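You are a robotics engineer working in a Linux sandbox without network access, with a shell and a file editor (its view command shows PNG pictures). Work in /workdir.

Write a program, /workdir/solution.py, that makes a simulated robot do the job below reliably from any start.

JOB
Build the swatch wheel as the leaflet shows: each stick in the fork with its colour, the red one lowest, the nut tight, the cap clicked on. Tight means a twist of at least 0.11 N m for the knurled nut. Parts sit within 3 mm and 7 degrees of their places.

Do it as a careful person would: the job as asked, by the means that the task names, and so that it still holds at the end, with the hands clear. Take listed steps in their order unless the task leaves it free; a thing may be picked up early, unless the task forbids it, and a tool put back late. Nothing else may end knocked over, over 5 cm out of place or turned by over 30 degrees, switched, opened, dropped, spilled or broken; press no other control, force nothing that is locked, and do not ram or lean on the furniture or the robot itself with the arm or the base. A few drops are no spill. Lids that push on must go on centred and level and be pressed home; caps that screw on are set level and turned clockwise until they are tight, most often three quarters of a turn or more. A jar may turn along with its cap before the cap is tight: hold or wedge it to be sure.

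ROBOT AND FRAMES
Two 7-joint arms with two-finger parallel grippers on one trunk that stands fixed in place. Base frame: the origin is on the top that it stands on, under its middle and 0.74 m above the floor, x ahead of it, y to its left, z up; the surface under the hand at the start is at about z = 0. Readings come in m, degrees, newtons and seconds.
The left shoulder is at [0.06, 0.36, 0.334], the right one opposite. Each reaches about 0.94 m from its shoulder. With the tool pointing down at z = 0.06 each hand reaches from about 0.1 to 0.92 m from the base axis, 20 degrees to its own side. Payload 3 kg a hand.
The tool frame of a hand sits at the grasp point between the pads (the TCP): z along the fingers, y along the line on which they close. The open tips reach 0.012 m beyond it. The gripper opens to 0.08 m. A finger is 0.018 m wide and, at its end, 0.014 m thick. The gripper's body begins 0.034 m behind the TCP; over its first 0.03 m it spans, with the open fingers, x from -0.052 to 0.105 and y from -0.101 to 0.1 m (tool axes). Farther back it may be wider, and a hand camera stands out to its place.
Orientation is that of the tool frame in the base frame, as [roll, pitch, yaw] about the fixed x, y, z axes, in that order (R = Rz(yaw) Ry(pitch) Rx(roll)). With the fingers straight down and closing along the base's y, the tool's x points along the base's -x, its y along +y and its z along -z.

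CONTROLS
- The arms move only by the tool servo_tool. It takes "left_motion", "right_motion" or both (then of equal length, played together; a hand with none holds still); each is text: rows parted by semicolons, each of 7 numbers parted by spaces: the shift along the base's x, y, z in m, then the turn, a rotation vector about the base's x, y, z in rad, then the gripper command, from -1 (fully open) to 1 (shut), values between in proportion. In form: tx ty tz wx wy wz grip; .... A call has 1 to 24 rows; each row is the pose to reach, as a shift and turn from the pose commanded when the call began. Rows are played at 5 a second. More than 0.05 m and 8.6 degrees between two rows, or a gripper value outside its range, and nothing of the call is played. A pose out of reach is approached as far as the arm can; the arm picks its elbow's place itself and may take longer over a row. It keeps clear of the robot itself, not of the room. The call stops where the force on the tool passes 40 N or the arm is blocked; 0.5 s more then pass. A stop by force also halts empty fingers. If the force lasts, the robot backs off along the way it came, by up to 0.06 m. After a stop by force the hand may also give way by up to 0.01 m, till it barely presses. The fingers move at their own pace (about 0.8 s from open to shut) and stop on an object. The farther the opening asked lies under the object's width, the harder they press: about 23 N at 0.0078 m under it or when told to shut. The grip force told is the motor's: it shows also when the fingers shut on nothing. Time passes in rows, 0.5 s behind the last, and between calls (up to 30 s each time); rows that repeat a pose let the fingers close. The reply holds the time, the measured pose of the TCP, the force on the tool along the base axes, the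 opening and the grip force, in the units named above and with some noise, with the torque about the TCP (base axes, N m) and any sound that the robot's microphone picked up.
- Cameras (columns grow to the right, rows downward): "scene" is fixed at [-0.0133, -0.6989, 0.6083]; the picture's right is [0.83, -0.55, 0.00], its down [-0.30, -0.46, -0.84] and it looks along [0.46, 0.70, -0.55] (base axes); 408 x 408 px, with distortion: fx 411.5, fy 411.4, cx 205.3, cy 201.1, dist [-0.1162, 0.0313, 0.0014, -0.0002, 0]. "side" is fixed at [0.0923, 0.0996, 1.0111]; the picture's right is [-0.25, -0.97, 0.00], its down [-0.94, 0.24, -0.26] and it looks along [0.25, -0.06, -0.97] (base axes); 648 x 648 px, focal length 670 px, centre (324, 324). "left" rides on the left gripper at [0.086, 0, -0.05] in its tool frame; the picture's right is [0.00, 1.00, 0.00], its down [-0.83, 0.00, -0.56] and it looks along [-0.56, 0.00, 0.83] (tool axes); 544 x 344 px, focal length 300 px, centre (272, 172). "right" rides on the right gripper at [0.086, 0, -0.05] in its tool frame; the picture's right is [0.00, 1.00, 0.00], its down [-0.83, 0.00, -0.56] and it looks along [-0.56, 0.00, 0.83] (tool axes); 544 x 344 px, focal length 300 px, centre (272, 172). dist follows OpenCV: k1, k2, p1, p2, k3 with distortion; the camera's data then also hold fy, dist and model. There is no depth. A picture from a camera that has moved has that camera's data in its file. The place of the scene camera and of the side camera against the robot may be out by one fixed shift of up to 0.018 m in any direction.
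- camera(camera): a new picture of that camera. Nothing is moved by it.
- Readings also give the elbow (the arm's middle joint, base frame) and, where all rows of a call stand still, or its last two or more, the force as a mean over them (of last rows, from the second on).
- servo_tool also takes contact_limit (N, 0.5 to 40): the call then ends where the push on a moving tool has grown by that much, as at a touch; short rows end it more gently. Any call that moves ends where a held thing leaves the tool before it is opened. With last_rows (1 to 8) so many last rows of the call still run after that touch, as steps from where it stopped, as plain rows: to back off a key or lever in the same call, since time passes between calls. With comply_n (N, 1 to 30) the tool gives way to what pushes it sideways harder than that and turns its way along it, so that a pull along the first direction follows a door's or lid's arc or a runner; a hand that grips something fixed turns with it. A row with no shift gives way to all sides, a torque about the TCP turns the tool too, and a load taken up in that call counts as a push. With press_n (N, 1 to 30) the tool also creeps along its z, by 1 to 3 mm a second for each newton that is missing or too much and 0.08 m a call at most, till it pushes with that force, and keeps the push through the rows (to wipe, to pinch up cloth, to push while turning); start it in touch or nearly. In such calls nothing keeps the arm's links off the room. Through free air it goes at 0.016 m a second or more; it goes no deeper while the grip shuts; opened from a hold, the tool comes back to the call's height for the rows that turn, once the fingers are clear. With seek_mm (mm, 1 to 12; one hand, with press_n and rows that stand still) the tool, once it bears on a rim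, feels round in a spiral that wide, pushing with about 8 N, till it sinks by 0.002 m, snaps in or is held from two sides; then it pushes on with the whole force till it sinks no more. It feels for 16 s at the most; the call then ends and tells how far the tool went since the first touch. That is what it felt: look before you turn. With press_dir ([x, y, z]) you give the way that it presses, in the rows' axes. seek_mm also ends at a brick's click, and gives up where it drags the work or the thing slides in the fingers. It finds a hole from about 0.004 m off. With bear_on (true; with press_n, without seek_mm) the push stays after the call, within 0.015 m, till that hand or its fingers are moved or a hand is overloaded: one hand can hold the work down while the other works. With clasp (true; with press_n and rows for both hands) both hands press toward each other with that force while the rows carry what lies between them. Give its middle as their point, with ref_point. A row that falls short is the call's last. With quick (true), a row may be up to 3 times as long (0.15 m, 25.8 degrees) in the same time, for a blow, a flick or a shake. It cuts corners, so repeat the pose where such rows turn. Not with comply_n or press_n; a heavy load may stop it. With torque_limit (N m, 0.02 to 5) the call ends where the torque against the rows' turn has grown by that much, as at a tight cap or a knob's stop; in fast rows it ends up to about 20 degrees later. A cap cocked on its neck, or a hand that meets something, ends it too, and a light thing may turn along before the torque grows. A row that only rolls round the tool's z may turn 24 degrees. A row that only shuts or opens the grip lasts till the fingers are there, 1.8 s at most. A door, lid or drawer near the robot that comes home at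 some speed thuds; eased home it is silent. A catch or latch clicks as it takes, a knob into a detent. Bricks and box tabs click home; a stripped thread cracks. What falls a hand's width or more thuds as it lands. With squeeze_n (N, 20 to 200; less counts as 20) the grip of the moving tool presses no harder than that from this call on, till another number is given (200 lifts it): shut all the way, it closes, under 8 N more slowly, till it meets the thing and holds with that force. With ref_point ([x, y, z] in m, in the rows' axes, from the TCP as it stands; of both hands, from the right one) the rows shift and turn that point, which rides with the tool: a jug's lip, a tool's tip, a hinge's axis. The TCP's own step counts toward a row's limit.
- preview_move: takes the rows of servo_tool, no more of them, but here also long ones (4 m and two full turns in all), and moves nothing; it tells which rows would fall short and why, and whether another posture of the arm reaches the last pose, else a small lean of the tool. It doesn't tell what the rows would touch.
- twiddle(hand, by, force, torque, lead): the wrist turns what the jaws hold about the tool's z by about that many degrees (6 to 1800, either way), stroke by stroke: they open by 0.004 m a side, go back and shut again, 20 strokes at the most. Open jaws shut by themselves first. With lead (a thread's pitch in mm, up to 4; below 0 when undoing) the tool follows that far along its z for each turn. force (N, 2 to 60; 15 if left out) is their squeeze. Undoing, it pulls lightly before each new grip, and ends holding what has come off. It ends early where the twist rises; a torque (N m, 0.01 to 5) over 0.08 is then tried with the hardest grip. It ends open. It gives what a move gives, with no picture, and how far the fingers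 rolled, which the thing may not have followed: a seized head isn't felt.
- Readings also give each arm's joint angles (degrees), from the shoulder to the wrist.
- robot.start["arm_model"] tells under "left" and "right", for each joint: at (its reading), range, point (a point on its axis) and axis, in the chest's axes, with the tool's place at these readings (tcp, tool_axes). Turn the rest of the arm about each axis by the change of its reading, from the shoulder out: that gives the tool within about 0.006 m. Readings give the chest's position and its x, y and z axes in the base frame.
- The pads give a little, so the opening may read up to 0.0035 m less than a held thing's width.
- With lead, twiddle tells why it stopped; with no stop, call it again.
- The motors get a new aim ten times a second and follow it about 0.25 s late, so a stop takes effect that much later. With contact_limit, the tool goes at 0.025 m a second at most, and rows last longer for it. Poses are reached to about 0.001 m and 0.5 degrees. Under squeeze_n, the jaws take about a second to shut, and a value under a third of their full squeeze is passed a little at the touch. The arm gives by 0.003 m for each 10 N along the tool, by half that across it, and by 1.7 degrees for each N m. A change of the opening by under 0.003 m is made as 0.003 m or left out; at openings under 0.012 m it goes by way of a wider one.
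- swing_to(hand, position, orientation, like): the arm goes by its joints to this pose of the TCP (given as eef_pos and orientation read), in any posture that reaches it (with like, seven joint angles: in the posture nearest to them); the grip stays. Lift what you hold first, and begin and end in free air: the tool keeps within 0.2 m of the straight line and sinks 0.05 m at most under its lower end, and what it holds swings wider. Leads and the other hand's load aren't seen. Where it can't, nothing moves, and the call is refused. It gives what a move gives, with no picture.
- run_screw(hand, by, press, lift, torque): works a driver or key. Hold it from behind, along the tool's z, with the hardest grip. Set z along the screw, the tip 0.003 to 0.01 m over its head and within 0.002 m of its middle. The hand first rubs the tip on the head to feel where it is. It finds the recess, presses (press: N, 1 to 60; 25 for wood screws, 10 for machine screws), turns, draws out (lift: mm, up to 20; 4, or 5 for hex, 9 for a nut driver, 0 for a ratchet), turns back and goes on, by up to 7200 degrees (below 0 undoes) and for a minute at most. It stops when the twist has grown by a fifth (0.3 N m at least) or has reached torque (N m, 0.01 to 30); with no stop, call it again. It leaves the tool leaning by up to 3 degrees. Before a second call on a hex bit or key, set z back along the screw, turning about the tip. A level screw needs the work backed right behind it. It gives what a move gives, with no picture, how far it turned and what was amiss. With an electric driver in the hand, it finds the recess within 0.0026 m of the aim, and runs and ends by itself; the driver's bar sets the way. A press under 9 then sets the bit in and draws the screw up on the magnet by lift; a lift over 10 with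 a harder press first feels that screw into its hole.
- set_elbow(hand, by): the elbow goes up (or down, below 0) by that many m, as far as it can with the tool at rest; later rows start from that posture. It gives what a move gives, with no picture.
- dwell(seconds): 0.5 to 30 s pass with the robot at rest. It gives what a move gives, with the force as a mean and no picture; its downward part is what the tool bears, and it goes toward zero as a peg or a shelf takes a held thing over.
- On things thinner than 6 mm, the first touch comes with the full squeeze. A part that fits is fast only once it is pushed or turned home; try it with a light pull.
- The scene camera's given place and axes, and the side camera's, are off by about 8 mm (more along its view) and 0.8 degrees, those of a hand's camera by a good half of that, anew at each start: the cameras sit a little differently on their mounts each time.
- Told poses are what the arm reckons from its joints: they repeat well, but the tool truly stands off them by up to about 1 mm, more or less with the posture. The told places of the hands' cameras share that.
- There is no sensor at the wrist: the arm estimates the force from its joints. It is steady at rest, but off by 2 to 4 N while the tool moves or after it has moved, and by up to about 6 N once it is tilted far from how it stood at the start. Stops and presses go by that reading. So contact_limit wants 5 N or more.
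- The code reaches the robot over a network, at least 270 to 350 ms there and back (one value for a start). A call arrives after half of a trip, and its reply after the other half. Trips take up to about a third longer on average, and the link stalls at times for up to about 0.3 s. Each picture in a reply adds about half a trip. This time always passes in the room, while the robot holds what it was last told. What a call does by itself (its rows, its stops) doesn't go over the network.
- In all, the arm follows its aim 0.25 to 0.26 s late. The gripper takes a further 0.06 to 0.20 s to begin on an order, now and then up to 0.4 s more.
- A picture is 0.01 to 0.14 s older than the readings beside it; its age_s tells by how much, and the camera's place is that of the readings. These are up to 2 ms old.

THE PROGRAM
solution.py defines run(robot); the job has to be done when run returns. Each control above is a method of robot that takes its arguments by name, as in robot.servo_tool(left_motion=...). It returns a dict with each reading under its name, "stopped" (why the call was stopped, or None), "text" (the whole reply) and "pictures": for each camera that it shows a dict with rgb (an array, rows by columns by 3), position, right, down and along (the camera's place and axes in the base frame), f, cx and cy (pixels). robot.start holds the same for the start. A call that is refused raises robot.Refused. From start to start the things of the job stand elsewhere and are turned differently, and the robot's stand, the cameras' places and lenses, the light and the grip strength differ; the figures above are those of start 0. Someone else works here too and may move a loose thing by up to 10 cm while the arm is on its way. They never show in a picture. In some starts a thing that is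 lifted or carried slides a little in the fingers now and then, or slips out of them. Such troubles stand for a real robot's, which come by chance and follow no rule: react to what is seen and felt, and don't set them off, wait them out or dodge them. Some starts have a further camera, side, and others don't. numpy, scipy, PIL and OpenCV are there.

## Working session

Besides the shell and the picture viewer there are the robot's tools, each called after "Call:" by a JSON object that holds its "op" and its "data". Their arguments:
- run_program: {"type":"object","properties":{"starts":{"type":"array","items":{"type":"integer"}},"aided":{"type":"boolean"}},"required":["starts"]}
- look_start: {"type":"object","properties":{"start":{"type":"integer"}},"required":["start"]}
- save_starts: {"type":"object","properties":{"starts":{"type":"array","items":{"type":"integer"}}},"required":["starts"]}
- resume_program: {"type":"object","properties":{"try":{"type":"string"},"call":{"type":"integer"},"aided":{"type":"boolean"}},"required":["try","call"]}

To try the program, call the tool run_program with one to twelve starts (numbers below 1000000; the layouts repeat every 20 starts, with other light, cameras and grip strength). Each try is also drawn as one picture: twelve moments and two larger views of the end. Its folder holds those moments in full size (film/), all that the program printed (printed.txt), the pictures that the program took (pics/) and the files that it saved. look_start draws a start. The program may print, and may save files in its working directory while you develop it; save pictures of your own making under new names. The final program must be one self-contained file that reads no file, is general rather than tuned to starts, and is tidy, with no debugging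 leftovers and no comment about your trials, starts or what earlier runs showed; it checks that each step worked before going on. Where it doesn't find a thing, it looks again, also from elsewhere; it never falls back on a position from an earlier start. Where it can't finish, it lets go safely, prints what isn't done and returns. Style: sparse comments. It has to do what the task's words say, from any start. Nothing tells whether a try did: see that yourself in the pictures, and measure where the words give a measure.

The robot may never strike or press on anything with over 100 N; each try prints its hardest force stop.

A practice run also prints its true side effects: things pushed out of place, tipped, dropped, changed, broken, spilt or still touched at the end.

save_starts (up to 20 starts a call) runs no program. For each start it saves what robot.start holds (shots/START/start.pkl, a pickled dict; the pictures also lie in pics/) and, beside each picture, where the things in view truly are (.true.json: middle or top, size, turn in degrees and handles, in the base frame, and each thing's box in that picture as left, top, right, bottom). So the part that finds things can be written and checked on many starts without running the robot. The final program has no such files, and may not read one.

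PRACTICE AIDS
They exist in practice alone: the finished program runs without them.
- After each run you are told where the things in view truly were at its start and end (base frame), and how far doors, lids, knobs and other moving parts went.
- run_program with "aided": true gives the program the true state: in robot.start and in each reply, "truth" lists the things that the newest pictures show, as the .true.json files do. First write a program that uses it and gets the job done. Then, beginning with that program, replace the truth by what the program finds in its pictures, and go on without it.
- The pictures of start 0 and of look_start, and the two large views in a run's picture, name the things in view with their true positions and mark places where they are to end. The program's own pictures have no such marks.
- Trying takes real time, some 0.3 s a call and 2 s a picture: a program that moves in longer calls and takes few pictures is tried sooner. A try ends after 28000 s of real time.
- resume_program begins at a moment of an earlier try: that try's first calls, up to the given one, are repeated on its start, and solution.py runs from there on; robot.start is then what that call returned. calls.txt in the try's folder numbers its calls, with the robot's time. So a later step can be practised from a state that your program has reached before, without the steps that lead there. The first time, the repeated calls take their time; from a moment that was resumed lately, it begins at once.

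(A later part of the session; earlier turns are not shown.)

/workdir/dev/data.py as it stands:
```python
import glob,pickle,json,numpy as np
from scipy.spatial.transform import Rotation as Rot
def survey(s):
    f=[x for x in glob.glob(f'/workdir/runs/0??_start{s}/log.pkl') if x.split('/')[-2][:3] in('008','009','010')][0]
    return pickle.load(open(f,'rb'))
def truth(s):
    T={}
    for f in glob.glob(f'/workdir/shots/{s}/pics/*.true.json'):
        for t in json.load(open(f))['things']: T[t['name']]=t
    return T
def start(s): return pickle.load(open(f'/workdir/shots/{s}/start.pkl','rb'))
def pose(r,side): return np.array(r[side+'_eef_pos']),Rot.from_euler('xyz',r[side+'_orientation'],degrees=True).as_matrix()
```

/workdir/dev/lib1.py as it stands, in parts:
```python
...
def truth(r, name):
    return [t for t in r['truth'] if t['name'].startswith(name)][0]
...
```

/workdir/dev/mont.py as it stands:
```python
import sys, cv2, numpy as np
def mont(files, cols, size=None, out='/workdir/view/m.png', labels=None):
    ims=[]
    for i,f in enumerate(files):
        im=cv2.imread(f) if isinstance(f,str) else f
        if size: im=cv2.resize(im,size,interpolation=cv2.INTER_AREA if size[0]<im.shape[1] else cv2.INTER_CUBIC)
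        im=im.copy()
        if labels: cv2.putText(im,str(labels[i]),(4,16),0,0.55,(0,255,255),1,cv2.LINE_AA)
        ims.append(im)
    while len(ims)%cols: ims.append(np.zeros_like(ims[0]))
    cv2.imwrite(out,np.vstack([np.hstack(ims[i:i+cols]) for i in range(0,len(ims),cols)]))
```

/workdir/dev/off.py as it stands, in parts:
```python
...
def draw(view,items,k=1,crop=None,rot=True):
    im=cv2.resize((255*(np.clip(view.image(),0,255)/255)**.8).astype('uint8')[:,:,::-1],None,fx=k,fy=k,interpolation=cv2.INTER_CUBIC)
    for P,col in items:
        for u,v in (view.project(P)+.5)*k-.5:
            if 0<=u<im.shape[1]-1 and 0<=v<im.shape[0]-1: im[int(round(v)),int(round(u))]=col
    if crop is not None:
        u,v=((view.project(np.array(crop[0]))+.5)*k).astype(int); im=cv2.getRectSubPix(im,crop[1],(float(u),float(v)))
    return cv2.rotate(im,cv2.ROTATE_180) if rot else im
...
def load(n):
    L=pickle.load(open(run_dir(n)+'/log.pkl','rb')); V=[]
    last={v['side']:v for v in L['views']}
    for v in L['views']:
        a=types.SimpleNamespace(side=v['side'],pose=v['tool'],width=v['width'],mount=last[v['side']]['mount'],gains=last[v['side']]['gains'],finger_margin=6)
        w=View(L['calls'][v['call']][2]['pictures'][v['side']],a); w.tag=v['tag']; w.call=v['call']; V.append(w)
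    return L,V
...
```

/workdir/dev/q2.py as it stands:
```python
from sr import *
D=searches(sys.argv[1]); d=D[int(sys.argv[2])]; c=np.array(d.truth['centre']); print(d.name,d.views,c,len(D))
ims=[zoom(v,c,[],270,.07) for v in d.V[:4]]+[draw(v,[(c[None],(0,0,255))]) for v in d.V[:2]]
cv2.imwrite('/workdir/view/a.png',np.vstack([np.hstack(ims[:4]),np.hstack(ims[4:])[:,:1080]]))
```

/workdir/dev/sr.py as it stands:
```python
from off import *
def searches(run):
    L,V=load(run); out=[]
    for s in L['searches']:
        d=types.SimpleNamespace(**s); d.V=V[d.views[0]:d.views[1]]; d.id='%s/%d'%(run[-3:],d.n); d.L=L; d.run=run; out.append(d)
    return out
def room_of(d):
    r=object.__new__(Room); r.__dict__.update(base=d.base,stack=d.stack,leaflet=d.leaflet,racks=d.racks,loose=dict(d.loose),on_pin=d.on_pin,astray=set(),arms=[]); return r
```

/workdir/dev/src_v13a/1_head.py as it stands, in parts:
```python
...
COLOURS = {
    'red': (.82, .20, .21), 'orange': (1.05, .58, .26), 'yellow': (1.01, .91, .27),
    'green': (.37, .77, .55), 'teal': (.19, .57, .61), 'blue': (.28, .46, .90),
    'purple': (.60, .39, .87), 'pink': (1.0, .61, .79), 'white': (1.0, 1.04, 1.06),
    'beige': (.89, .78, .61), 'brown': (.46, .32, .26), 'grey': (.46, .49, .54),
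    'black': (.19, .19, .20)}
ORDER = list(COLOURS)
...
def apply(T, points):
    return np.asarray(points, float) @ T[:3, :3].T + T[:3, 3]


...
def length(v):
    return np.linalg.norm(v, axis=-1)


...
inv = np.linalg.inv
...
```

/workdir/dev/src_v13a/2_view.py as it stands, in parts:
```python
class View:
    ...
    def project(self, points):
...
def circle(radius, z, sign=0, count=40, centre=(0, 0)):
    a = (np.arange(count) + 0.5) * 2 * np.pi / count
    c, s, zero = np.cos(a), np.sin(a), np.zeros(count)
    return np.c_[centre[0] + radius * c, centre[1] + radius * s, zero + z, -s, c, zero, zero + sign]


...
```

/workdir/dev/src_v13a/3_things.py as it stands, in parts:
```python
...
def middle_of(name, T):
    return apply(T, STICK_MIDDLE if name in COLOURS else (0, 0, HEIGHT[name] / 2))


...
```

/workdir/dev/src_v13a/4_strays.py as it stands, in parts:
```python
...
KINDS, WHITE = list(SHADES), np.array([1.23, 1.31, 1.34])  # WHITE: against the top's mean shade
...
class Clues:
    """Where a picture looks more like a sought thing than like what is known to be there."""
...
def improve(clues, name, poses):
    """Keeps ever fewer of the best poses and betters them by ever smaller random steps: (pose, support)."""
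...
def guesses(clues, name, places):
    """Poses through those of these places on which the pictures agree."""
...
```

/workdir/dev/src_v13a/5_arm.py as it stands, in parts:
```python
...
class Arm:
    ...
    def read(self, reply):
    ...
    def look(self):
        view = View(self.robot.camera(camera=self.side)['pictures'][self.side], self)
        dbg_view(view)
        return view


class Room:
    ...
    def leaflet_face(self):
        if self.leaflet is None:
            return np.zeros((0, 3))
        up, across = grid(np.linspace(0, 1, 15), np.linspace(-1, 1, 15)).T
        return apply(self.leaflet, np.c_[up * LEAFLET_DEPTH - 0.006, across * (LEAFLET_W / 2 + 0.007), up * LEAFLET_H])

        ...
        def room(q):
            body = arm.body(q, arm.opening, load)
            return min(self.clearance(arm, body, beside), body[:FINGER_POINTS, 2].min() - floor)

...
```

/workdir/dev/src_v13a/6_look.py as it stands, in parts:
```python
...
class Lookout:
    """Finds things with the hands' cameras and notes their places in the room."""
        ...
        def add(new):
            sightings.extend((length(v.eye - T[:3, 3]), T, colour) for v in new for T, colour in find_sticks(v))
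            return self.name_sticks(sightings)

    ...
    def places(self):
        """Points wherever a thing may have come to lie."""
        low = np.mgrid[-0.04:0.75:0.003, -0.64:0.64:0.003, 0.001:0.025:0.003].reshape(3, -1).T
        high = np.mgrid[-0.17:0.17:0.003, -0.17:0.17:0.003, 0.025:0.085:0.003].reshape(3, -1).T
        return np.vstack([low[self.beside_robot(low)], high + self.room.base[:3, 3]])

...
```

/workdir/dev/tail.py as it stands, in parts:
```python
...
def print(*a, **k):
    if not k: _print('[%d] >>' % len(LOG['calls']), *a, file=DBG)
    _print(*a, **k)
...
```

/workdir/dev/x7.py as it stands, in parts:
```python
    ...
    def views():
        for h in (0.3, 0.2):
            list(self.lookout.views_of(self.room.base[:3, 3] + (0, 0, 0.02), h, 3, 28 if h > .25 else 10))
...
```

```bash
cd /workdir; for r in 052 054 055 061 067; do for d in runs/${r}_*; do s=$(grep -v "is built" $d/printed.txt | sed 's/Setback:\? //' | cut -c1-70 | head -4 | tr '\n' '|'); [ -n "$s" ] && echo "${d#runs/} $s"; done; done; cat dev/soak.py
```

```text
052_start201 the right arm cannot swing there: it found no way there; nothing moved|the collar is not where it was|
052_start203 the collar cannot be reached|
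052_start204 the nut is not where it was|
052_start209 the cap is not where it was|
054_start210 the right arm cannot swing there: it found no way there; nothing moved|
054_start211 the right arm cannot swing there: it found no way there; nothing moved|
054_start213 the cap slipped out of the fingers|
054_start215 the blue stick slipped out of the fingers|the right arm was stopped on its way: stopped (right hand): the held t|the left hand did not get through: stopped in row 10 (left hand): the |the left hand did not get through: stopped in row 9 (left hand): the f|
054_start216 the grey stick is not where it was|the right arm cannot swing there: it found no way there; nothing moved|
054_start219 the left hand did not get through: fell short|
055_start221 the nut is not where it was|
055_start222 the left arm was stopped on its way: stopped (left hand): the held thi|
055_start223 the nut slipped out of the fingers|
055_start224 the cap cannot be reached|the cap cannot be reached|the cap cannot be reached|the cap cannot be reached|
055_start226 the right arm was stopped on its way: stopped (right hand): the held t|the right arm was stopped on its way: stopped (right hand): the held t|
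055_start227 the yellow stick slipped out of the fingers|
055_start228 the nut is not where it was|
061_start241 the left arm was stopped on its way: stopped (left hand): the held thi|
061_start243 the nut is not where it was|the right arm was stopped on its way: stopped (right hand): the held t|the cap is not where it was|the fingers missed the cap|
061_start244 the nut slipped out of the fingers|the cap is not where it was|
061_start245 the collar is not where it was|
061_start247 the collar is not where it was|the left arm was stopped on its way: stopped (left hand): the held thi|the black stick slipped out of the fingers|the black stick is nowhere to be seen|
061_start249 the right arm was stopped on its way: stopped (right hand): the held t|
067_start231 the right arm cannot swing there: it found no way there; nothing moved|
067_start236 the right arm cannot swing there: it found no way there; nothing moved|

import re
SOAK = dict(n=0, armed=False, rng=None, first=None, out=[])
FIRSTS = globals().get('FIRSTS', ['collar', 'red', 'yellow', 'teal', 'purple', 'white', 'brown', 'black', 'grey', 'washer', 'nut', 'cap'])
EXTRA_VIEWS = globals().get('EXTRA_VIEWS', False)
class Dropped(Trouble): pass
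def told(name):
    for c in LOG['calls'][::-1][:40]:
        if c[0] == 'camera':
            for t in c[2].get('truth') or []:
                if name in t['name'].split(): return t
def rng_of(job):
    if SOAK['rng'] is None:
        SOAK['rng'] = np.random.default_rng(int(job.robot.start['pictures']['left']['rgb'].astype(int).sum()) + globals().get('SEED', 0))
    return SOAK['rng']
_carry = Job.carry
def carry(self, arm, T, joints=None):
    if SOAK['armed'] and sys._getframe(1).f_code.co_name.startswith('thread'):
        rng, room, name = rng_of(self), self.room, arm.holds
        qs = np.linspace(arm.joints, joints, 40)
        near = [q for q in qs if length(middle_of(name, arm.forward(q)[0] @ arm.held)[:2] - room.base[:2, 3]) < 0.145]
        if globals().get('ANYWHERE'): near = list(qs[:34])
        for _ in range(20):
            q = near[rng.integers(len(near))]
            U = shift(*rng.uniform(-0.015, 0.015, 2), rng.uniform(0, 0.02)) @ arm.forward(q)[0] @ spin(rng.normal(0, 0.1, 3))
            found = arm.solve(U, q)
            if found and room.clearance(arm, arm.body(found[0], arm.opening, arm.load), room.other(arm).home_body) > 0: break
        else: U, found = arm.forward(q)[0], [q]
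        room.go(arm, U, found[0]); arm.move(); self.check_held(arm)
        way = (T - U)[:3, 3] * (1, 1, 0); way *= min(0.07, length(way)) / length(way)
        V = shift(*way) @ U; found = arm.solve(V, arm.joints)
        go = globals().get('ANYWHERE') and found and room.clearance(arm, arm.body(found[0], arm.opening), room.other(arm).home_body) > 0
        arm.move(V if go else None, opening=arm.width + 0.005, step=0.018); arm.move(opening=0.0)
        SOAK['n'] += 1; SOAK['armed'] = False
        snap(self, 'drop%d %s' % (SOAK['n'], name))
        raise Dropped(name)
    _carry(self, arm, T, joints)
Job.carry = carry
def extra_views(self, name):
    room = self.room; arm = room.last; keep = arm.pose.copy(), arm.joints.copy(), arm.holds
    arm.holds = None; arm.move(opening=0.02); v0 = len(LOG['views'])
    list(self.lookout.views_of(room.base[:3, 3] + (0, 0, 0.02), 0.25, 4, 10)); t = told(name)
    if t and length(np.array(t['centre'][:2]) - room.base[:2, 3]) < 0.17:
        list(self.lookout.views_of(np.array(t['centre']), 0.16, 3, 10))
    LOG.setdefault('drops', []).append(dict(n=SOAK['n'], name=name, views=(v0, len(LOG['views'])), truth=told(name), base=room.base.copy(), stack=room.stack, leaflet=room.leaflet, racks=room.racks, loose=dict(room.loose)))
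    room.go(arm, keep[0], keep[1]); arm.move(opening=0.0, rest=4); arm.holds = keep[2]
def where(self, name):
    t = told(name)
    if not t: return '?'
    x, y, z = apply(inv(self.room.base), t['centre'])
    return 'r%.0f k%.1f z%.0f t%.0f' % (np.hypot(x, y) * 1e3, -np.degrees(np.arctan2(y, x)) / FORK_STEP % 13, z * 1e3, t['tilt'])
def short(t):
    t = str(t)
    for k, v in (('not where', 'moved'), ('missed', 'miss'), ('slipped', 'slip'), ('left the tool', 'left'), ('nowhere', 'unseen'), ('cannot be reached', 'unreach'), ('force on the tool', 'touch'), ('not in its place', 'notin')):
        if k in t: return v + ('(base)' if 'base' in t else '')
    return t[:50]
_search = Lookout.search
def search(self, name, point=None):
    v0, room = len(LOG['views']), self.room
    try: _search(self, name, point)
    finally:
        t, T = told(name), room.loose.get(name)
        LOG.setdefault('searches', []).append(dict(n=SOAK['n'], name=name, views=(v0, len(LOG['views'])), truth=t, base=room.base.copy(), stack=room.stack, leaflet=room.leaflet, racks=room.racks, loose=dict(room.loose), on_pin=dict(room.on_pin)))
        err = '' if T is None or not t else '%.0f' % (1e3 * length((apply(T, (0.0555, 0, 0)) if name in COLOURS else middle_of(name, T)) - t['centre']))
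        text = '[%s%s]' % (where(self, name), '' if err in ('', '0', '1', '2') else ' err' + err)
        dbg('TRUTH', text)
        if not SOAK['out'] or ' z1 t0' not in text.replace('z2 ', 'z1 ') or 'err' in text: SOAK['out'].append(text)
Lookout.search = search
for _n in ('free', 'drag', 'turn_over'):
    def _wrap(self, *a, _f=getattr(Job, _n), _n=_n):
        SOAK['out'].append(_n[0].upper()); return _f(self, *a)
    setattr(Job, _n, _wrap)
_plain = Job.attempt
def attempt(self, step):
    if not step.title.startswith('fit'): return _plain(self, step)
    name, room = step.thing, self.room
    if SOAK['first'] is None:
        W = pickle.load(open('/workdir/dev/world.pkl', 'rb'))
        lay = min(range(20), key=lambda i: length(np.asarray(W[i]['base'])[:2, 3] - room.base[:2, 3]) + length(np.asarray(W[i]['leaf'])[:2, 3] - room.leaflet[:2, 3]))
        SOAK['first'] = FIRSTS[lay % len(FIRSTS)]
    quota = 0 if PARTS.index(name) < PARTS.index(SOAK['first']) else globals().get('QUOTA', {}).get(name, 1 if name in ORDER[:-1] and name != SOAK['first'] else 3)
    if SOAK['n'] >= globals().get('MOST', 7): quota = 0
    if globals().get('ANYWHERE'): quota = QUOTA.get(name, int(rng_of(self).random() < ANYWHERE))
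    pending, line, self.setbacks = SOAK.pop('resume', False), None, 0
    if not pending: snap(self, label(step)); self.last_grasp = None
    def flush(result):
        text = ' '.join(SOAK['out'])
        if line is not None: dbg('SOAK', line[0], text, result)
        if line is not None and (result != 'OK' or re.sub(r'\[[^]e]*\]|[FT ]', '', text)): _print(line[0], text, result)
        SOAK['out'].clear()
    while self.setbacks < globals().get('TRIES', 7):
        try:
            if pending: pending = False; quota = globals().get('AGAIN', 0) + 1; raise Dropped(name)
            SOAK['armed'] = quota > 0
            if not (self.setbacks and self.recover(name)): step.action()
            flush('OK'); SOAK['armed'] = False
            return True
        except Dropped:
            flush('OK'); quota -= 1; self.setbacks = 1
            if EXTRA_VIEWS:
                try: extra_views(self, name)
                except Trouble: pass
            line = ['D%d %s' % (SOAK['n'], name)]
            if EXTRA_VIEWS: line[0] += ' ' + where(self, name)
        except (Trouble, self.robot.Refused) as t:
            dbg('>> Setback', t); self.setbacks += 1
            if line is None: _print('Setback', short(t))
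            else: SOAK['out'].append(short(t))
    flush('FAIL')
    return False
Job.attempt = attempt
if REPLAY and REPLAY[1].startswith('drop'):
    _label = label
    def label(step):
        return REPLAY[1] if step.title.startswith('fit') and step.thing == REPLAY[1].split()[1] else _label(step)
    SOAK.update(resume=True, first='collar', n=int(REPLAY[1].split()[0][4:]))
_out = Lookout.sticks_out
def sticks_out(self):
    out, room = _out(self), self.room
    if out: _print('OUT', out)
    if 'fake' not in SOAK and room.stack > 9: SOAK['fake'] = SOAK['rng'].random() < globals().get('FAKE', 0)
    if SOAK.get('fake') and (SOAK['fake'] == 2 or 'washer' in room.on_pin) and 'nut' not in room.on_pin:
        SOAK['fake'] = 2 if room.stack > 11 else False
        if SOAK['fake']: return ['grey']
    return out
Lookout.sticks_out = sticks_out
```

```bash
cd /workdir; cat runs/066_start32[689]/printed.txt runs/066_start333/printed.txt | cut -c1-330; sed -n 245,335p src/3_things.py
```

```text
D1 collar [r219 k13.0 z9 t90 err3] OK
D5 purple [r129 k8.7 z2 t0] D D D D F OK
Setback moved
Setback moved
Setback moved
Setback: the washer has to go on again
Setback: the black stick has to go on again
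Setback: the grey stick has to go on again
D10 washer [r41 k12.5 z25 t120] unreach [r41 k12.5 z25 t120] unreach [r41 k12.5 z25 t120] unreach [r41 k12.5 z25 t120] unreach [r41 k12.5 z25 t120] unreach [r41 k12.5 z25 t120] unreach FAIL
Not done: fit the washer, fit the nut, tighten the nut, fit the cap, click the cap on, see all sticks in their forks.
calls 1800 views 418 cpu 1202
Setback: the washer has to go on again
Setback: the black stick has to go on again
Setback: the grey stick has to go on again
D11 nut [r49 k0.3 z32 t34 err3] F [r181 k1.0 z6 t0] OK
D12 cap [?] unreach [?] unreach [?] unreach [?] unreach [?] unreach [?] unreach FAIL
Not done: fit the cap, click the cap on, see all sticks in their forks.
calls 1897 views 438 cpu 1719
D1 collar [r28 k4.6 z21 t90 err341] moved [r29 k4.6 z21 t90 err628] moved [r29 k4.6 z21 t90 err628] moved [r29 k4.6 z21 t90 err629] moved [r29 k4.6 z21 t90 err623] moved [r29 k4.6 z21 t90 err628] moved FAIL
Not done: fit the collar, fit the red stick, fit the orange stick, fit the yellow stick, fit the green stick, fit the teal stick, fit the blue stick, fit the purple stick, fit the pink stick, fit the white stick, fit the beige stick, fit the brown stick, fit the grey stick, fit the black stick, fit the washer, fit the nut, tight
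calls 601 views 143 cpu 915
D1 collar [r371 k12.1 z6 t0] the right arm finds no clear way [r371 k12.1 z6 t0] the right arm finds no clear way [r371 k12.1 z6 t0] the right arm finds no clear way [r371 k12.1 z6 t0] the right arm finds no clear way [r371 k12.1 z6 t0] the right arm finds no clear way [r371 k12.1 z6 t0] the right arm finds no clear way FAIL
Not done: fit the collar, fit the red stick, fit the orange stick, fit the yellow stick, fit the green stick, fit the teal stick, fit the blue stick, fit the purple stick, fit the pink stick, fit the white stick, fit the beige stick, fit the brown stick, fit the grey stick, fit the black stick, fit the washer, fit the nut, tight
calls 665 views 159 cpu 845
        if is_flat(T) and (abs(apply(T, [(0, 0, 0), (0.1, 0, 0)])[:, 2] - level) < slack).all():
            return placed((*T[:2, 3], level), yaw_of(T))
    return None


def find_blobs(view):
    """Small things alone on the top: their places, and the logarithm of their colour against it."""
    cell = 0.0015
    points, rgb, seen = view.plan(BLOB_LEVEL, cell)
    log = np.log(rgb + 5)
    soft = cv2.GaussianBlur(log, (0, 0), 1.2)
    ring = np.array([np.roll(soft, (round(i), round(j)), (0, 1)) for i, j in circle(0.022 / cell, 0, count=12)[:, :2]])
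    around = np.median(ring, 0)
    uneven = np.sort(length(ring - around), 0)[7]
    tint = around - np.log(TABLE_TINT)
    step = disc_mean(log, 0.007 / cell) - around
    light = step.mean(-1)
    score = length(step - light[..., None]) + 0.3 * abs(light)
    score *= ((uneven < 0.3) & (tint.std(-1) < 0.075) & (tint.mean(-1) > np.median(log[seen]) - 0.75) &
              (disc_mean(seen.astype(np.float32), 0.013 / cell) > 0.99))
    return [(points[i, j], step[i, j]) for i, j in peaks_of(score, 0.08, 0.02 / cell, 25)]


def looks_like(kind, step):
    """Whether a part may have this colour, given as a logarithm against that of the top."""
    red, yellow, light = step[..., 0] - step[..., 1], step[..., 1] - step[..., 2], step.mean(-1)
    brass = (red > 0.2) & (yellow > 0.3)
    pale = (abs(red - 0.17) < 0.13) & (abs(yellow - 0.31) < 0.29) & ~brass
    return {'collar': pale & ((light > 0) | (yellow < 0.25)), 'washer': (red > 0.3) & (abs(yellow) < 0.17),
            'nut': brass | (pale & (light > 0)), 'cap': (red < -0.1) & (yellow > 0.1) & (light < -0.1)}[kind]


def stances_of(kind, point, level=0.0):
    """How a part may rest under this point, on that level."""
    on_its_side = [lying(kind, point, yaw) for yaw in range(0, 360, 10 if kind == 'cap' else 20)]
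    return shift(z=level) @ ([shift(*point[:2])] + on_its_side)


def locate_part(view, kind, stances, reach=0.006):
    """Fits a part near the best of these poses on the top: (quality, pose), the best first."""
    pixel = length(view.eye - stances[0][:3, 3]) / view.focal[0]
    offsets = grid(*[np.arange(-reach, reach + 0.001, 0.0012)] * 2, [0])
    trials, fits = [], []
    for stance in stances:
        poses = np.repeat(stance[None], len(offsets), 0)
        poses[:, :3, 3] += offsets
        scores = outline_scores(view, part_outline(kind, view.eye_in(stance)), poses, max(0.8, 0.0005 / pixel))
        trials.append((scores.max() + upright_bonus(kind, stance), poses[scores.argmax()]))
    for _, guess in sorted(trials, key=lambda t: -t[0]):
        if len(fits) < 3 and all(guess[:3, 2] @ T[:3, 2] < 0.8 for _, T in fits):
            spread = (0.002, 0.002, 0.0003, 0.1, 0.1, 0.1) if is_upright(guess) else (0.0003, 0.002, 0.002, 8, 0.2, 0.1)
            reaches = np.maximum(np.array([0.0015, 0.001, 0.0007, 0]) / pixel, 1.5)
            T, share = fit_outline([view], partial(part_outline, kind), guess, spread, reaches)
            fits.append(((share + outline_scores(view, part_outline(kind, view.eye_in(T)), [T])[0]) / 2, T))
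    return sorted(fits, key=lambda f: -f[0] - upright_bonus(kind, f[1]))


def shows_its_boss(view, nut):
    """Whether the nut's upper face has the step that belongs on its underside."""
    rings = [circle(radius, HEIGHT['nut'])[:, :3] for radius in np.arange(0.0045, 0.0101, 0.0005)]
    light = np.log(view.colours(apply(nut, rings), 0.7)[0].mean(-1) + 10)
    dbg('boss', np.median(abs(light - np.linspace(light[0], light[-1], len(light))).max(0)))
    return np.median(abs(light - np.linspace(light[0], light[-1], len(light))).max(0)) > 0.07


def upright_bonus(kind, T):
    return 0.1 * (kind != 'cap' and is_upright(T))


def find_parts(view, is_free):
    """Small parts in the picture, where is_free(point) holds: (quality, pose, kind)."""
    found = []
    for point, step in find_blobs(view):
        fits = [locate_part(view, kind, stances_of(kind, point))[0] + (kind,)
                for kind in PROFILES if looks_like(kind, step) and is_free(point)]
        found += sorted(fits, key=lambda f: f[0] + upright_bonus(f[2], f[1]))[-1:]
    return [(quality, T, kind) for quality, T, kind in found if is_free(np.r_[middle_of(kind, T)[:2], BLOB_LEVEL])]


def part_on_pin(view, kind, base):
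    """How high a part sits on the pin, and the share of its outline that was met."""
    outline_from = partial(part_outline, kind, bore=False)
    poses = [base @ shift(z=z) for z in np.arange(HOME_LEVEL[kind] - 0.002, PIN_TOP + 0.002, 0.0005)]
    scores = [outline_scores(view, outline_from(view.eye_in(T)), [T])[0] for T in poses]
    T, share = fit_outline([view], outline_from, poses[np.argmax(scores)], (0.0003, 0.0003, 0.002, 0.1, 0.1, 0.1))
    _, green, blue = np.median(view.colours(apply(T, circle(0.008, HEIGHT[kind])[:, :3]))[0], 0)
    is_washer = blue > 1.1 * green
    return (inv(base) @ T)[2, 3], 0.0 if kind == 'nut' and is_washer else share


def fork_scores(view, k, base, beyond=-1.0):
```

```bash
cd /workdir; grep -E "blob|guess|spot|checked|TRUTH|Setback|STEP drop" runs/066_start329/dbg.txt | cut -c1-170 | head -40; cd dev; OMP_NUM_THREADS=1 python3 q2.py 066_start329 0
```

```text
[174] ==== STEP drop1 collar
[194] guess collar [50.95  4.23 12.18] 55.9064
[197] spot collar [ 327.51 -149.72    3.45] [-0.01 -0.   -1.  ] [-1.   -0.01  0.01] 85.9581 0.3468
[197] guess collar [50.95  4.23 12.18] 55.9064
[201] spot collar [ 299.69 -146.71    2.44] [-0.01 -0.02 -1.  ] [-0.43 -0.9   0.03] 89.8276 0.4946
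[201] guess collar [50.95  4.23 12.18] 55.9064
[205] spot collar [ 294.03 -140.04    1.24] [ 0.01  0.   -1.  ] [-1.   -0.01 -0.01] 87.142 0.3695
[223] blob collar [ 489.56 -255.06    9.  ] 0.5867
[235] checked 0.1522
[235] guess collar [  76.48 -277.22   15.92] 91.9918
[235] guess collar [630.81 153.82  13.01] 83.2947
[235] guess collar [624.4  160.62  27.11] 83.2657
[253] blob collar [  16.91 -282.3     9.01] 0.4985
[253] blob collar [ -27.17 -293.19    6.05] 0.4767
[253] guess collar [ 693.29 -245.86    8.22] 85.2235
[253] guess collar [ 685.12 -248.74   29.84] 85.2085
[253] guess collar [ 673.56 -247.07    7.89] 85.2129
[269] blob collar [-11.11 430.62   8.98] 0.5598
[269] guess collar [576.28 549.58  13.88] 85.3337
[279] spot collar [-296.41 -649.42   -0.51] [-0.    0.02 -1.  ] [-0.2   0.98  0.02] 150.2305 0.3896
[279] guess collar [573.72 543.43  20.15] 85.3326
[287] spot collar [-264.68 -663.07    1.49] [-0.01  0.07 -1.  ] [ 0.12 -0.99 -0.08] 141.2239 0.387
[287] guess collar [589.51 541.36  24.05] 85.2918
[295] spot collar [-345.05 -666.94   22.24] [ 0.   -0.01 -1.  ] [ 0.14 -0.99  0.01] 139.0775 0.3061
[295] TRUTH [r28 k4.6 z21 t90 err341]
[295] >> Setback the collar is not where it was
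[305] guess collar [30.63 33.29  0.05] 150.0707
[311] spot collar [ 295.97 -130.61    0.65] [-0.02  0.   -1.  ] [ 1.   -0.02 -0.02] 182.7202 0.4321
[311] guess collar [-13.81  47.65  -5.01] 154.562
[311] guess collar [31.32 31.86 -0.11] 160.7704
[315] spot collar [ 284.03 -132.43    0.3 ] [-0.05 -0.   -1.  ] [-1.   -0.    0.05] 179.6019 0.3047
[333] guess collar [625.11 156.77  17.14] 83.1735
[333] guess collar [  74.96 -279.46   10.49] 92.6817
[333] guess collar [637.27 155.54   8.24] 83.1218
[349] blob collar [ -19.87 -292.23    9.01] 0.5252
[349] guess collar [ 686.72 -242.86   25.53] 85.2969
[349] guess collar [ 698.76 -238.09    8.09] 85.299
[349] guess collar [ 686.38 -242.97   12.6 ] 85.2949
[365] blob collar [-32.62 430.2    8.99] 0.6781
[365] TRUTH [r29 k4.6 z21 t90 err628]
collar (39, 67) [ 0.34 -0.08  0.02] 6
```

View /workdir/view/a.png

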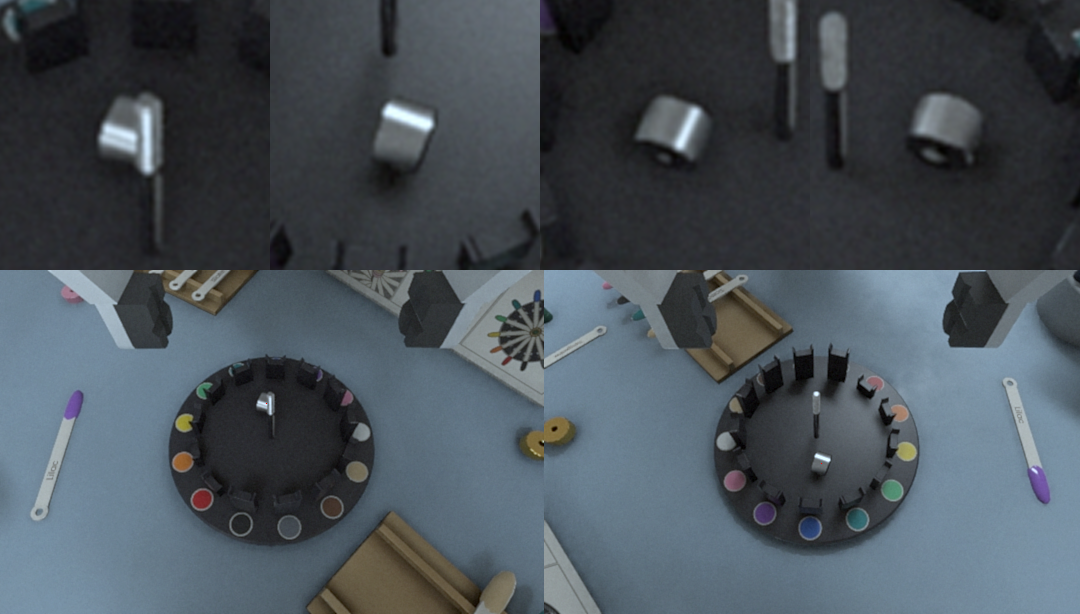

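```bash
cd /workdir/dev; cat > u0.py <<'EOF'
from sr import *
out=[]
for s in range(326,334):
    for d in searches('066_start%d'%s):
        if not d.truth: continue
        V=d.V[:4]
        if d.views[0]+1>=len(d.L['views']) or not V: continue
        vs=[]
        for v in d.V[:7]:
            w=dict(v.__dict__); w['arm']=types.SimpleNamespace(**v.arm.__dict__); vs.append(w)
        out.append(dict(id=d.id,name=d.name,truth=d.truth,base=d.base,stack=d.stack,leaflet=d.leaflet,racks=d.racks,loose=d.loose,on_pin=d.on_pin,V=vs))
print(len(out)); pickle.dump(out,open('searches.pkl','wb'))
for d in out:
    x,y,z=apply(inv(d['base']),d['truth']['centre']); print(d['id'],d['name'],'r%.0f z%.0f'%(np.hypot(x,y)*1e3,z*1e3),len(d['V']),end=' | ')
EOF
OMP_NUM_THREADS=1 python3 u0.py; ls -la searches.pkl; sed -n 1,75p ../src/2_view.py
```

```text
class View:
    """A picture of a hand camera, with the tool's pose at that moment."""

    def __init__(self, picture, arm):
        self.arm, self.tool, self.width = arm, arm.pose.copy(), arm.width
        self.rgb = np.asarray(picture['rgb'], np.float32)
        self.focal = np.array([picture['f'], picture.get('fy') or picture['f']], float)
        self.centre = np.array([picture['cx'], picture['cy']], float) - 0.5
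        self.cover = np.full(self.rgb.shape[:2], -1, np.float32)  # how high the known things in each pixel stand
        self.dist = np.array(picture['dist'] if picture.get('dist') is not None else np.zeros(5), float)

    @property
    def camera(self):
        return self.tool @ self.arm.mount

    @property
    def eye(self):
        return self.camera[:3, 3]

    def eye_in(self, T):
        return apply(inv(T), self.eye)

    def at_level(self, point, z):
        """The point of that level which shows in the same pixel."""
        return self.eye + (point - self.eye) * (self.eye[2] - z) / (self.eye[2] - point[2])

    def project(self, points):
        P = apply(inv(self.camera), points)
        xy = np.clip(P[..., :2] / np.maximum(P[..., 2:], 1e-3), -20, 20)
        if self.dist.any():
            k1, k2, p1, p2, k3 = self.dist
            r2 = np.minimum((xy ** 2).sum(-1, keepdims=True), 1.5)
            xy = xy * (1 + r2 * (k1 + r2 * (k2 + r2 * k3)) + 2 * (xy @ [[p2], [p1]])) + r2 * [p2, p1]
        return xy * self.focal + self.centre

    def image(self, blur=0.0):
        """The picture with the camera's colour cast taken out."""
        rgb = self.rgb * self.arm.gains
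        return cv2.GaussianBlur(rgb, (0, 0), blur) if blur > 0.3 else rgb

    def open_area(self):
        """1 where the fingers are not in the way."""
        mask = np.ones(self.rgb.shape[:2], np.float32)
        w = self.width / 2
        for side in (-1, 1):
            corners = np.vstack([grid((-0.0105, 0.0105), (w - 0.0005, w + 0.016), [0.013]),
                                 grid((-0.012, 0.012), (w - 0.0005, w + 0.034), [-0.035])])
            uv = self.project(apply(self.tool, corners * [1, side, 1]))
            hull = cv2.convexHull(uv.round().astype(np.int32))
            cv2.fillConvexPoly(mask, hull, 0)
            cv2.polylines(mask, [hull], True, 0, self.arm.finger_margin)
        mask[:3] = mask[-3:] = mask[:, :3] = mask[:, -3:] = 0
        return mask

    def colours(self, points, blur=0.0):
        """The colours at these points, and whether they are in sight."""
        uv = self.project(points)
        return sample(self.image(blur), uv), self.shows(points, uv)

    def shows(self, points, uv):
        return (sample(self.open_area(), uv) > 0.5) & (points[..., 2] > sample(self.cover, uv) - 0.003)

    def plan(self, z, cell):
        """The picture laid out on the level z: its points, their colours and which are in sight."""
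        axis = self.camera[:3, 2]
        height = self.eye[2] - z
        middle = self.eye[:2] + axis[:2] * height / max(-axis[2], 0.5)
        low = np.maximum(middle - 1.4 * height, (-0.15, -0.72))
        high = np.minimum(middle + 1.4 * height, (0.85, 0.82))
        x, y = np.meshgrid(np.arange(low[0], high[0], cell), np.arange(low[1], high[1], cell), indexing='ij')
        points = np.stack([x, y, np.full_like(x, z)], -1)
        return (points,) + self.colours(points, 0.4 * cell * self.focal[0] / height)


def sample(image, uv):bash:  4056 Killed                     OMP_NUM_THREADS=1 python3 u0.py
ls: cannot access 'searches.pkl': No such file or directory
```

```bash
cd /workdir/dev; free -m | head -2; cat > u0.py <<'EOF'
from sr import *
import gc
run=sys.argv[1]; out=[]
for d in searches(run):
    if not d.truth or not d.V: continue
    vs=[]
    for v in d.V[:4]:
        w=dict(v.__dict__); w['rgb']=v.rgb.astype('uint8'); del w['cover']; vs.append(w)
    out.append(dict(id=d.id,name=d.name,truth=d.truth,base=d.base,stack=d.stack,leaflet=d.leaflet,racks=d.racks,loose=d.loose,on_pin=d.on_pin,V=vs))
pickle.dump(out,open('/workdir/dev/se/%s.pkl'%run,'wb'))
for d in out:
    x,y,z=apply(inv(d['base']),d['truth']['centre']); print(d['id'],d['name'],'r%.0f z%.0f'%(np.hypot(x,y)*1e3,z*1e3),end=' | ')
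EOF
mkdir -p se; for s in 326 327 328 329 330 331 332 333; do OMP_NUM_THREADS=1 python3 u0.py 066_start$s; done; ls -la se
```

```text
               total        used        free      shared  buff/cache   available
Mem:            3984         234        3850          13          47        3750
326/1 collar r219 z9 | 326/2 collar r255 z6 | 326/3 collar r163 z6 | 326/4 red r53 z30 | 326/4 red r201 z2 | 326/5 purple r129 z2 | 326/5 purple r123 z2 | 326/5 purple r118 z2 | 326/5 purple r150 z2 | 326/5 purple r184 z2 | 326/5 purple r199 z2 | 326/5 pink r319 z18 | 326/5 beige r227 z18 | 326/6 brown r272 z18 | 326/6 black r288 z18 | 326/7 washer r192 z4 | 326/8 nut r194 z12 | 326/8 nut r200 z6 | 326/8 washer r0 z53 | 326/8 washer r189 z4 | 326/8 black r56 z51 | 326/8 black r264 z2 | 326/8 grey r56 z49 | 326/8 grey r306 z2 | 326/9 black r69 z22 | 326/9 black r265 z2 | 326/10 washer r41 z25 | 326/10 washer r41 z25 | 326/10 washer r41 z25 | 326/10 washer r41 z25 | 326/10 washer r41 z25 | 326/10 washer r41 z25 | 327/1 collar r233 z6 | 327/2 collar r210 z9 | 327/3 collar r144 z9 | 327/4 red r61 z38 | 327/4 red r488 z2 | 327/5 white r88 z30 | 327/5 white r488 z2 | 327/6 brown r171 z2 | 327/6 brown r233 z2 | 327/7 grey r33 z27 | 327/7 grey r260 z1 | 327/7 grey r222 z1 | 327/7 black r152 z1 | 327/8 washer r184 z4 | 327/9 nut r119 z12 | 327/9 nut r185 z12 | 327/10 nut r127 z6 | 327/10 nut r187 z6 | 328/1 collar r30 z18 | 328/1 collar r194 z6 | 328/2 collar r138 z9 | 328/3 collar r288 z9 | 328/4 orange r125 z1 | 328/4 orange r194 z1 | 328/5 black r150 z6 | 328/5 black r234 z2 | 328/6 washer r430 z4 | 328/7 nut r48 z32 | 328/7 nut r210 z6 | 328/7 washer r0 z53 | 328/7 washer r191 z4 | 328/7 black r56 z51 | 328/7 black r388 z2 | 328/7 grey r56 z49 | 328/7 grey r439 z2 | 328/8 black r50 z42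 | 328/8 black r389 z2 | 328/9 washer r150 z4 | 328/10 nut r174 z6 | 328/11 nut r49 z32 | 328/11 nut r181 z6 | 329/1 collar r28 z21 | 329/1 collar r29 z21 | 329/1 collar r29 z21 | 329/1 collar r29 z21 | 329/1 collar r29 z21 | 329/1 collar r29 z21 | 330/1 collar r363 z9 | 330/2 collar r219 z9 | 330/3 collar r38 z18 | 330/3 collar r203 z6 | 330/4 red r209 z20 | 330/4 red r213 z20 | 330/4 red r276 z2 | 330/4 red r290 z2 | 330/4 red r271 z2 | 330/4 red r281 z2 | 330/4 red r265 z2 | 330/5 orange r164 z4 | 330/5 orange r386 z1 | 330/6 yellow r121 z2 | 330/6 yellow r201 z2 | 330/6 yellow r200 z2 | 330/7 beige r192 z15 | 330/7 beige r386 z2 | 330/8 brown r136 z2 | 330/8 brown r203 z2 | 330/9 washer r43 z32 | 330/9 washer r200 z4 | 330/10 nut r47 z48 | 330/10 nut r202 z6 | 330/10 washer r0 z53 | 330/10 washer r206 z4 | 330/10 black r55 z51 | 330/10 black r179 z2 | 330/10 grey r57 z49 | 330/10 grey r234 z2 | 330/11 washer r188 z13 | 330/12 nut r195 z6 | 330/13 nut r49 z42 | 330/13 nut r201 z6 | 331/1 collar r100 z9 | 331/1 collar r193 z9 | 331/2 collar r31 z21 | 331/2 collar r31 z21 | 331/2 collar r195 z9 | 331/3 collar r99 z11 | 331/3 collar r106 z6 | 331/3 collar r106 z6 | 331/4 red r47 z31 | 331/4 red r193 z2 | 331/5 yellow r311 z21 | 331/5 yellow r489 z2 | 331/5 teal r420 z2 | 331/6 teal r197 z2 | 331/7 purple r194 z17 | 331/7 purple r206 z2 | 331/7 purple r189 z2 | 331/8 pink r290 z12 | 331/8 pink r417 z2 | 331/9 white r183 z17 | 331/9 white r225 z1 | 331/9 beige r280 z18 | 331/10 washer r298 z4 | 331/11 nut r239 z6 | 331/12 nut r203 z12 | 332/1 collar r21 z21 | 332/1 collar r201 z9 | 332/2 collar r122 z9 | 332/3 collar r200 z6 | 332/4 teal r47 z48 | 332/4 teal r199 z2 | 332/5 pink r169 z14 | 332/5 pink r281 z2 | 332/6 grey r31 z43 | 332/6 grey r200 z2 | 332/7 washer r186 z4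 | 332/8 nut r294 z6 | 332/8 washer r1 z53 | 332/8 washer r201 z6 | 332/8 black r155 z2 | 332/8 black r207 z2 | 332/8 grey r56 z49 | 332/8 grey r212 z2 | 332/8 grey r119 z10 | 332/8 grey r199 z2 | 332/8 black r206 z2 | 332/8 black r206 z2 | 332/8 black r205 z2 | 332/8 black r210 z2 | 332/8 black r58 z55 | 332/8 black r58 z55 | 332/8 black r59 z58 | 332/8 black r211 z2 | 333/1 collar r371 z6 | 333/1 collar r371 z6 | 333/1 collar r371 z6 | 333/1 collar r371 z6 | 333/1 collar r371 z6 | 333/1 collar r371 z6 | total 367356
drwxr-xr-x  2 agent agent     4096 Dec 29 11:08 .
drwxr-xr-x 17 agent agent     4096 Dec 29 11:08 ..
-rw-r--r--  1 agent agent 70837892 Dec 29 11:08 066_start326.pkl
-rw-r--r--  1 agent agent 39357026 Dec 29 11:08 066_start327.pkl
-rw-r--r--  1 agent agent 50037618 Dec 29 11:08 066_start328.pkl
-rw-r--r--  1 agent agent 13496460 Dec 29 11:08 066_start329.pkl
-rw-r--r--  1 agent agent 71401639 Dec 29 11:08 066_start330.pkl
-rw-r--r--  1 agent agent 55097213 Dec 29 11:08 066_start331.pkl
-rw-r--r--  1 agent agent 62404923 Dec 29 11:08 066_start332.pkl
-rw-r--r--  1 agent agent 13495937 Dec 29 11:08 066_start333.pkl
```

```bash
cd /workdir/dev; cat > u1.py <<'EOF'
from off import *
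from sr import room_of
def cases(kinds=None):
    seen=set()
    for f in sorted(glob.glob('/workdir/dev/se/*.pkl')):
        for d in pickle.load(open(f,'rb')):
            d=types.SimpleNamespace(**d); key=(d.id,d.name,tuple(np.round(np.array(d.truth['centre'])*200)))
            if key in seen or (kinds and d.name not in kinds): continue
            seen.add(key); V=[]
            for w in d.V:
                v=object.__new__(View); v.__dict__.update(w); v.rgb=v.rgb.astype('float32'); v.cover=np.full(v.rgb.shape[:2],-1,np.float32); V.append(v)
            d.V=V; d.c=np.array(d.truth['centre']); d.room=room_of(d); d.room.loose.pop(d.name,None); d.room.on_pin=dict(d.on_pin); d.room.on_pin.pop(d.name,None)
            d.room.arms=[types.SimpleNamespace(shoulder=np.array([.06,y,.334])) for y in (.36,-.36)]
            d.look=Lookout(d.room); yield d
if __name__=='__main__':
    kinds=sys.argv[1].split(',') if sys.argv[1]!='sticks' else ORDER
    if len(sys.argv)>2: exec(open(sys.argv[2]).read())
    for d in cases(kinds):
        P=d.look.places(); t=time.time()
        scene,leaf=d.room.scene(d.name),d.room.leaflet_face(); clues=[Clues(v,d.name,scene,leaf) for v in d.V]
        R=.07 if d.name in COLOURS else .015
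        near=length(P-d.c)<R
        T,s=improve(clues,d.name,guesses(clues,d.name,P[near])); e=length(middle_of(d.name,T)-d.c)
        U,u=improve(clues,d.name,guesses(clues,d.name,P[length(P-d.c)>R+.02]))
        x,y,z=apply(inv(d.base),d.c)
        print(d.id,d.name,'r%.0f z%.0f'%(np.hypot(x,y)*1e3,z*1e3),'true %.0f (err %.0f)'%(s,e*1e3),'other %.0f'%u,(middle_of(d.name,U)*1e3).round(),'BAD'*int(u>s and length(middle_of(d.name,U)-d.c)>.01),flush=True)
EOF
export OMP_NUM_THREADS=1; (time python3 u1.py collar > /tmp/c0.txt) 2>&1 | grep real & (python3 u1.py washer,nut > /tmp/w0.txt) ; wait; cat /tmp/c0.txt /tmp/w0.txt
```

```text
real	0m57.452s
326/1 collar r219 z9 true 24 (err 28) other 74 [33. 38. 15.] BAD
326/2 collar r255 z6 true 43 (err 17) other 0 [527. 278.   7.] 
326/3 collar r163 z6 true 152 (err 4) other 71 [47. 12. 13.] 
327/1 collar r233 z6 true 0 (err 27) other 143 [30. 29.  7.] BAD
327/2 collar r210 z9 true 7 (err 21) other 0 [ 536. -493.   10.] 
327/3 collar r144 z9 true 180 (err 17) other 135 [240. -10.  -5.] 
328/1 collar r30 z18 true 100 (err 6) other 37 [34. 32.  9.] 
328/1 collar r194 z6 true 56 (err 3) other 135 [36. 25. 32.] BAD
328/2 collar r138 z9 true 5 (err 23) other 31 [35. 30.  9.] BAD
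328/3 collar r288 z9 true -25 (err 6) other 4 [358. 285.   4.] BAD
329/1 collar r28 z21 true 80 (err 3) other 55 [49.  2. 13.] 
330/1 collar r363 z9 true 2 (err 20) other 56 [42. 32. 18.] BAD
330/2 collar r219 z9 true 26 (err 3) other 47 [380. -38.  79.] BAD
330/3 collar r38 z18 true 153 (err 7) other 43 [29. 32.  7.] 
330/3 collar r203 z6 true 170 (err 4) other 112 [437. -25.  68.] 
331/1 collar r100 z9 true 94 (err 5) other 35 [484. 177.  15.] 
331/1 collar r193 z9 true 37 (err 3) other 175 [39. 26. 13.] BAD
331/2 collar r31 z21 true 104 (err 7) other 22 [22. 40.  4.] 
331/2 collar r195 z9 true 32 (err 5) other 198 [25. 33. 15.] BAD
331/3 collar r99 z11 true 69 (err 11) other 3 [ 333. -120.    2.] 
331/3 collar r106 z6 true 133 (err 4) other 29 [41. -6.  8.] 
332/1 collar r21 z21 true 98 (err 8) other 91 [372.  20.  28.] 
332/1 collar r201 z9 true 72 (err 1) other 155 [ 41. 279.   7.] BAD
332/2 collar r122 z9 true 41 (err 2) other 71 [55. 23. 20.] BAD
332/3 collar r200 z6 true 175 (err 4) other 211 [  97. -303.   10.] BAD
333/1 collar r371 z6 true 0 (err 31) other 10 [45. 18. 24.] BAD
326/7 washer r192 z4 true 491 (err 1) other 7 [ 368. -314.    3.] 
326/8 nut r194 z12 true 84 (err 11) other 118 [ 381. -297.   -4.] BAD
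326/8 nut r200 z6 true 366 (err 1) other 31 [399.  87.   6.] 
326/8 washer r0 z53 true 481 (err 1) other 4 [ 435. -488.    2.] 
326/8 washer r189 z4 true 532 (err 1) other 97 [  65. -280.   19.] 
326/10 washer r41 z25 true 203 (err 1) other 0 [ 399. -491.   11.] 
327/8 washer r184 z4 true 495 (err 1) other 0 [ 542. -574.    7.] 
327/9 nut r119 z12 true 218 (err 4) other 33 [264.  83.   9.] 
327/9 nut r185 z12 true 277 (err 2) other 8 [365. 237.  18.] 
327/10 nut r127 z6 true 321 (err 1) other 14 [267.  85.  12.] 
327/10 nut r187 z6 true 435 (err 1) other 13 [338.  87.   6.] 
328/6 washer r430 z4 true 524 (err 1) other 228 [594. 253.  19.] 
328/7 nut r48 z32 true 313 (err 1) other 17 [308. 129.   2.] 
328/7 nut r210 z6 true 339 (err 3) other 21 [351. 210.   7.] 
328/7 washer r0 z53 true 459 (err 1) other 0 [ 420. -389.   15.] 
328/7 washer r191 z4 true 517 (err 2) other 8 [ 354. -152.   57.] 
328/9 washer r150 z4 true 489 (err 1) other 27 [ -40. -122.   30.] 
328/10 nut r174 z6 true 289 (err 2) other 24 [297. 207.   3.] 
328/11 nut r49 z32 true 458 (err 1) other 21 [332.  15.   9.] 
328/11 nut r181 z6 true 393 (err 1) other 14 [361. 196.   2.] 
330/9 washer r43 z32 true 508 (err 1) other 0 [ 524. -637.   19.] 
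330/9 washer r200 z4 true 539 (err 2) other 12 [464. -84.  32.] 
330/10 nut r47 z48 true 497 (err 4) other 492 [404. -82.  48.] 
330/10 nut r202 z6 true 476 (err 1) other 56 [331.  12.  10.] 
330/10 washer r0 z53 true 471 (err 0) other 0 [ 326. -370.   19.] 
330/10 washer r206 z4 true 519 (err 1) other 53 [ 651. -299.    4.] 
330/11 washer r188 z13 true 114 (err 10) other 112 [559. -68.   6.] 
330/12 nut r195 z6 true 469 (err 1) other 47 [330.  12.   5.] 
330/13 nut r49 z42 true 500 (err 1) other 499 [408. -19.  43.] 
330/13 nut r201 z6 true 477 (err 1) other 49 [330.   9.  10.] 
331/10 washer r298 z4 true 0 (err 18) other 488 [191.  45.   5.] BAD
331/11 nut r239 z6 true 238 (err 3) other 46 [249.  66.  86.] 
331/12 nut r203 z12 true 280 (err 1) other 6 [463. 196.  19.] 
332/7 washer r186 z4 true 519 (err 2) other 23 [361. -71.   6.] 
332/8 nut r294 z6 true 42 (err 1) other 0 [536. 431.  16.] 
332/8 washer r1 z53 true 472 (err 0) other 4 [359. -68.  -0.] 
332/8 washer r201 z6 true 532 (err 1) other 533 [211. 120.   6.] 
```

```bash
cd /workdir/dev; cat > u2.py <<'EOF'
from u1 import *
if len(sys.argv)>3: exec(open(sys.argv[3]).read())
want=sys.argv[2].split(','); tiles=[]; lab=[]
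for d in cases([sys.argv[1]]):
    x,y,z=apply(inv(d.base),d.c); key='%s:%.0f'%(d.id,np.hypot(x,y)*1e3)
    if key not in want: continue
    scene,leaf=d.room.scene(d.name),d.room.leaflet_face()
    for v in d.V[1:3]:
        c=Clues(v,d.name,scene,leaf); m=c.maps[KINDS.index(d.name)]
        a=draw(v,[],rot=False); u=tuple(int(k) for k in v.project(d.c)); 
        b=np.dstack([np.clip(-m,0,1)*120,np.clip(m,0,1)*255,np.clip(m,0,1)*255]).astype('uint8')
        for im in (a,b): im=np.ascontiguousarray(im); cv2.circle(im,u,22,(0,0,255),1); tiles.append(cv2.rotate(im,cv2.ROTATE_180)); lab.append(key)
mont(tiles,4,(408,258),'/workdir/view/a.png',lab)
EOF
OMP_NUM_THREADS=1 python3 u2.py collar 329/1:28,332/1:21,330/2:219,331/2:195,332/3:200
```

```text
(no output)
```

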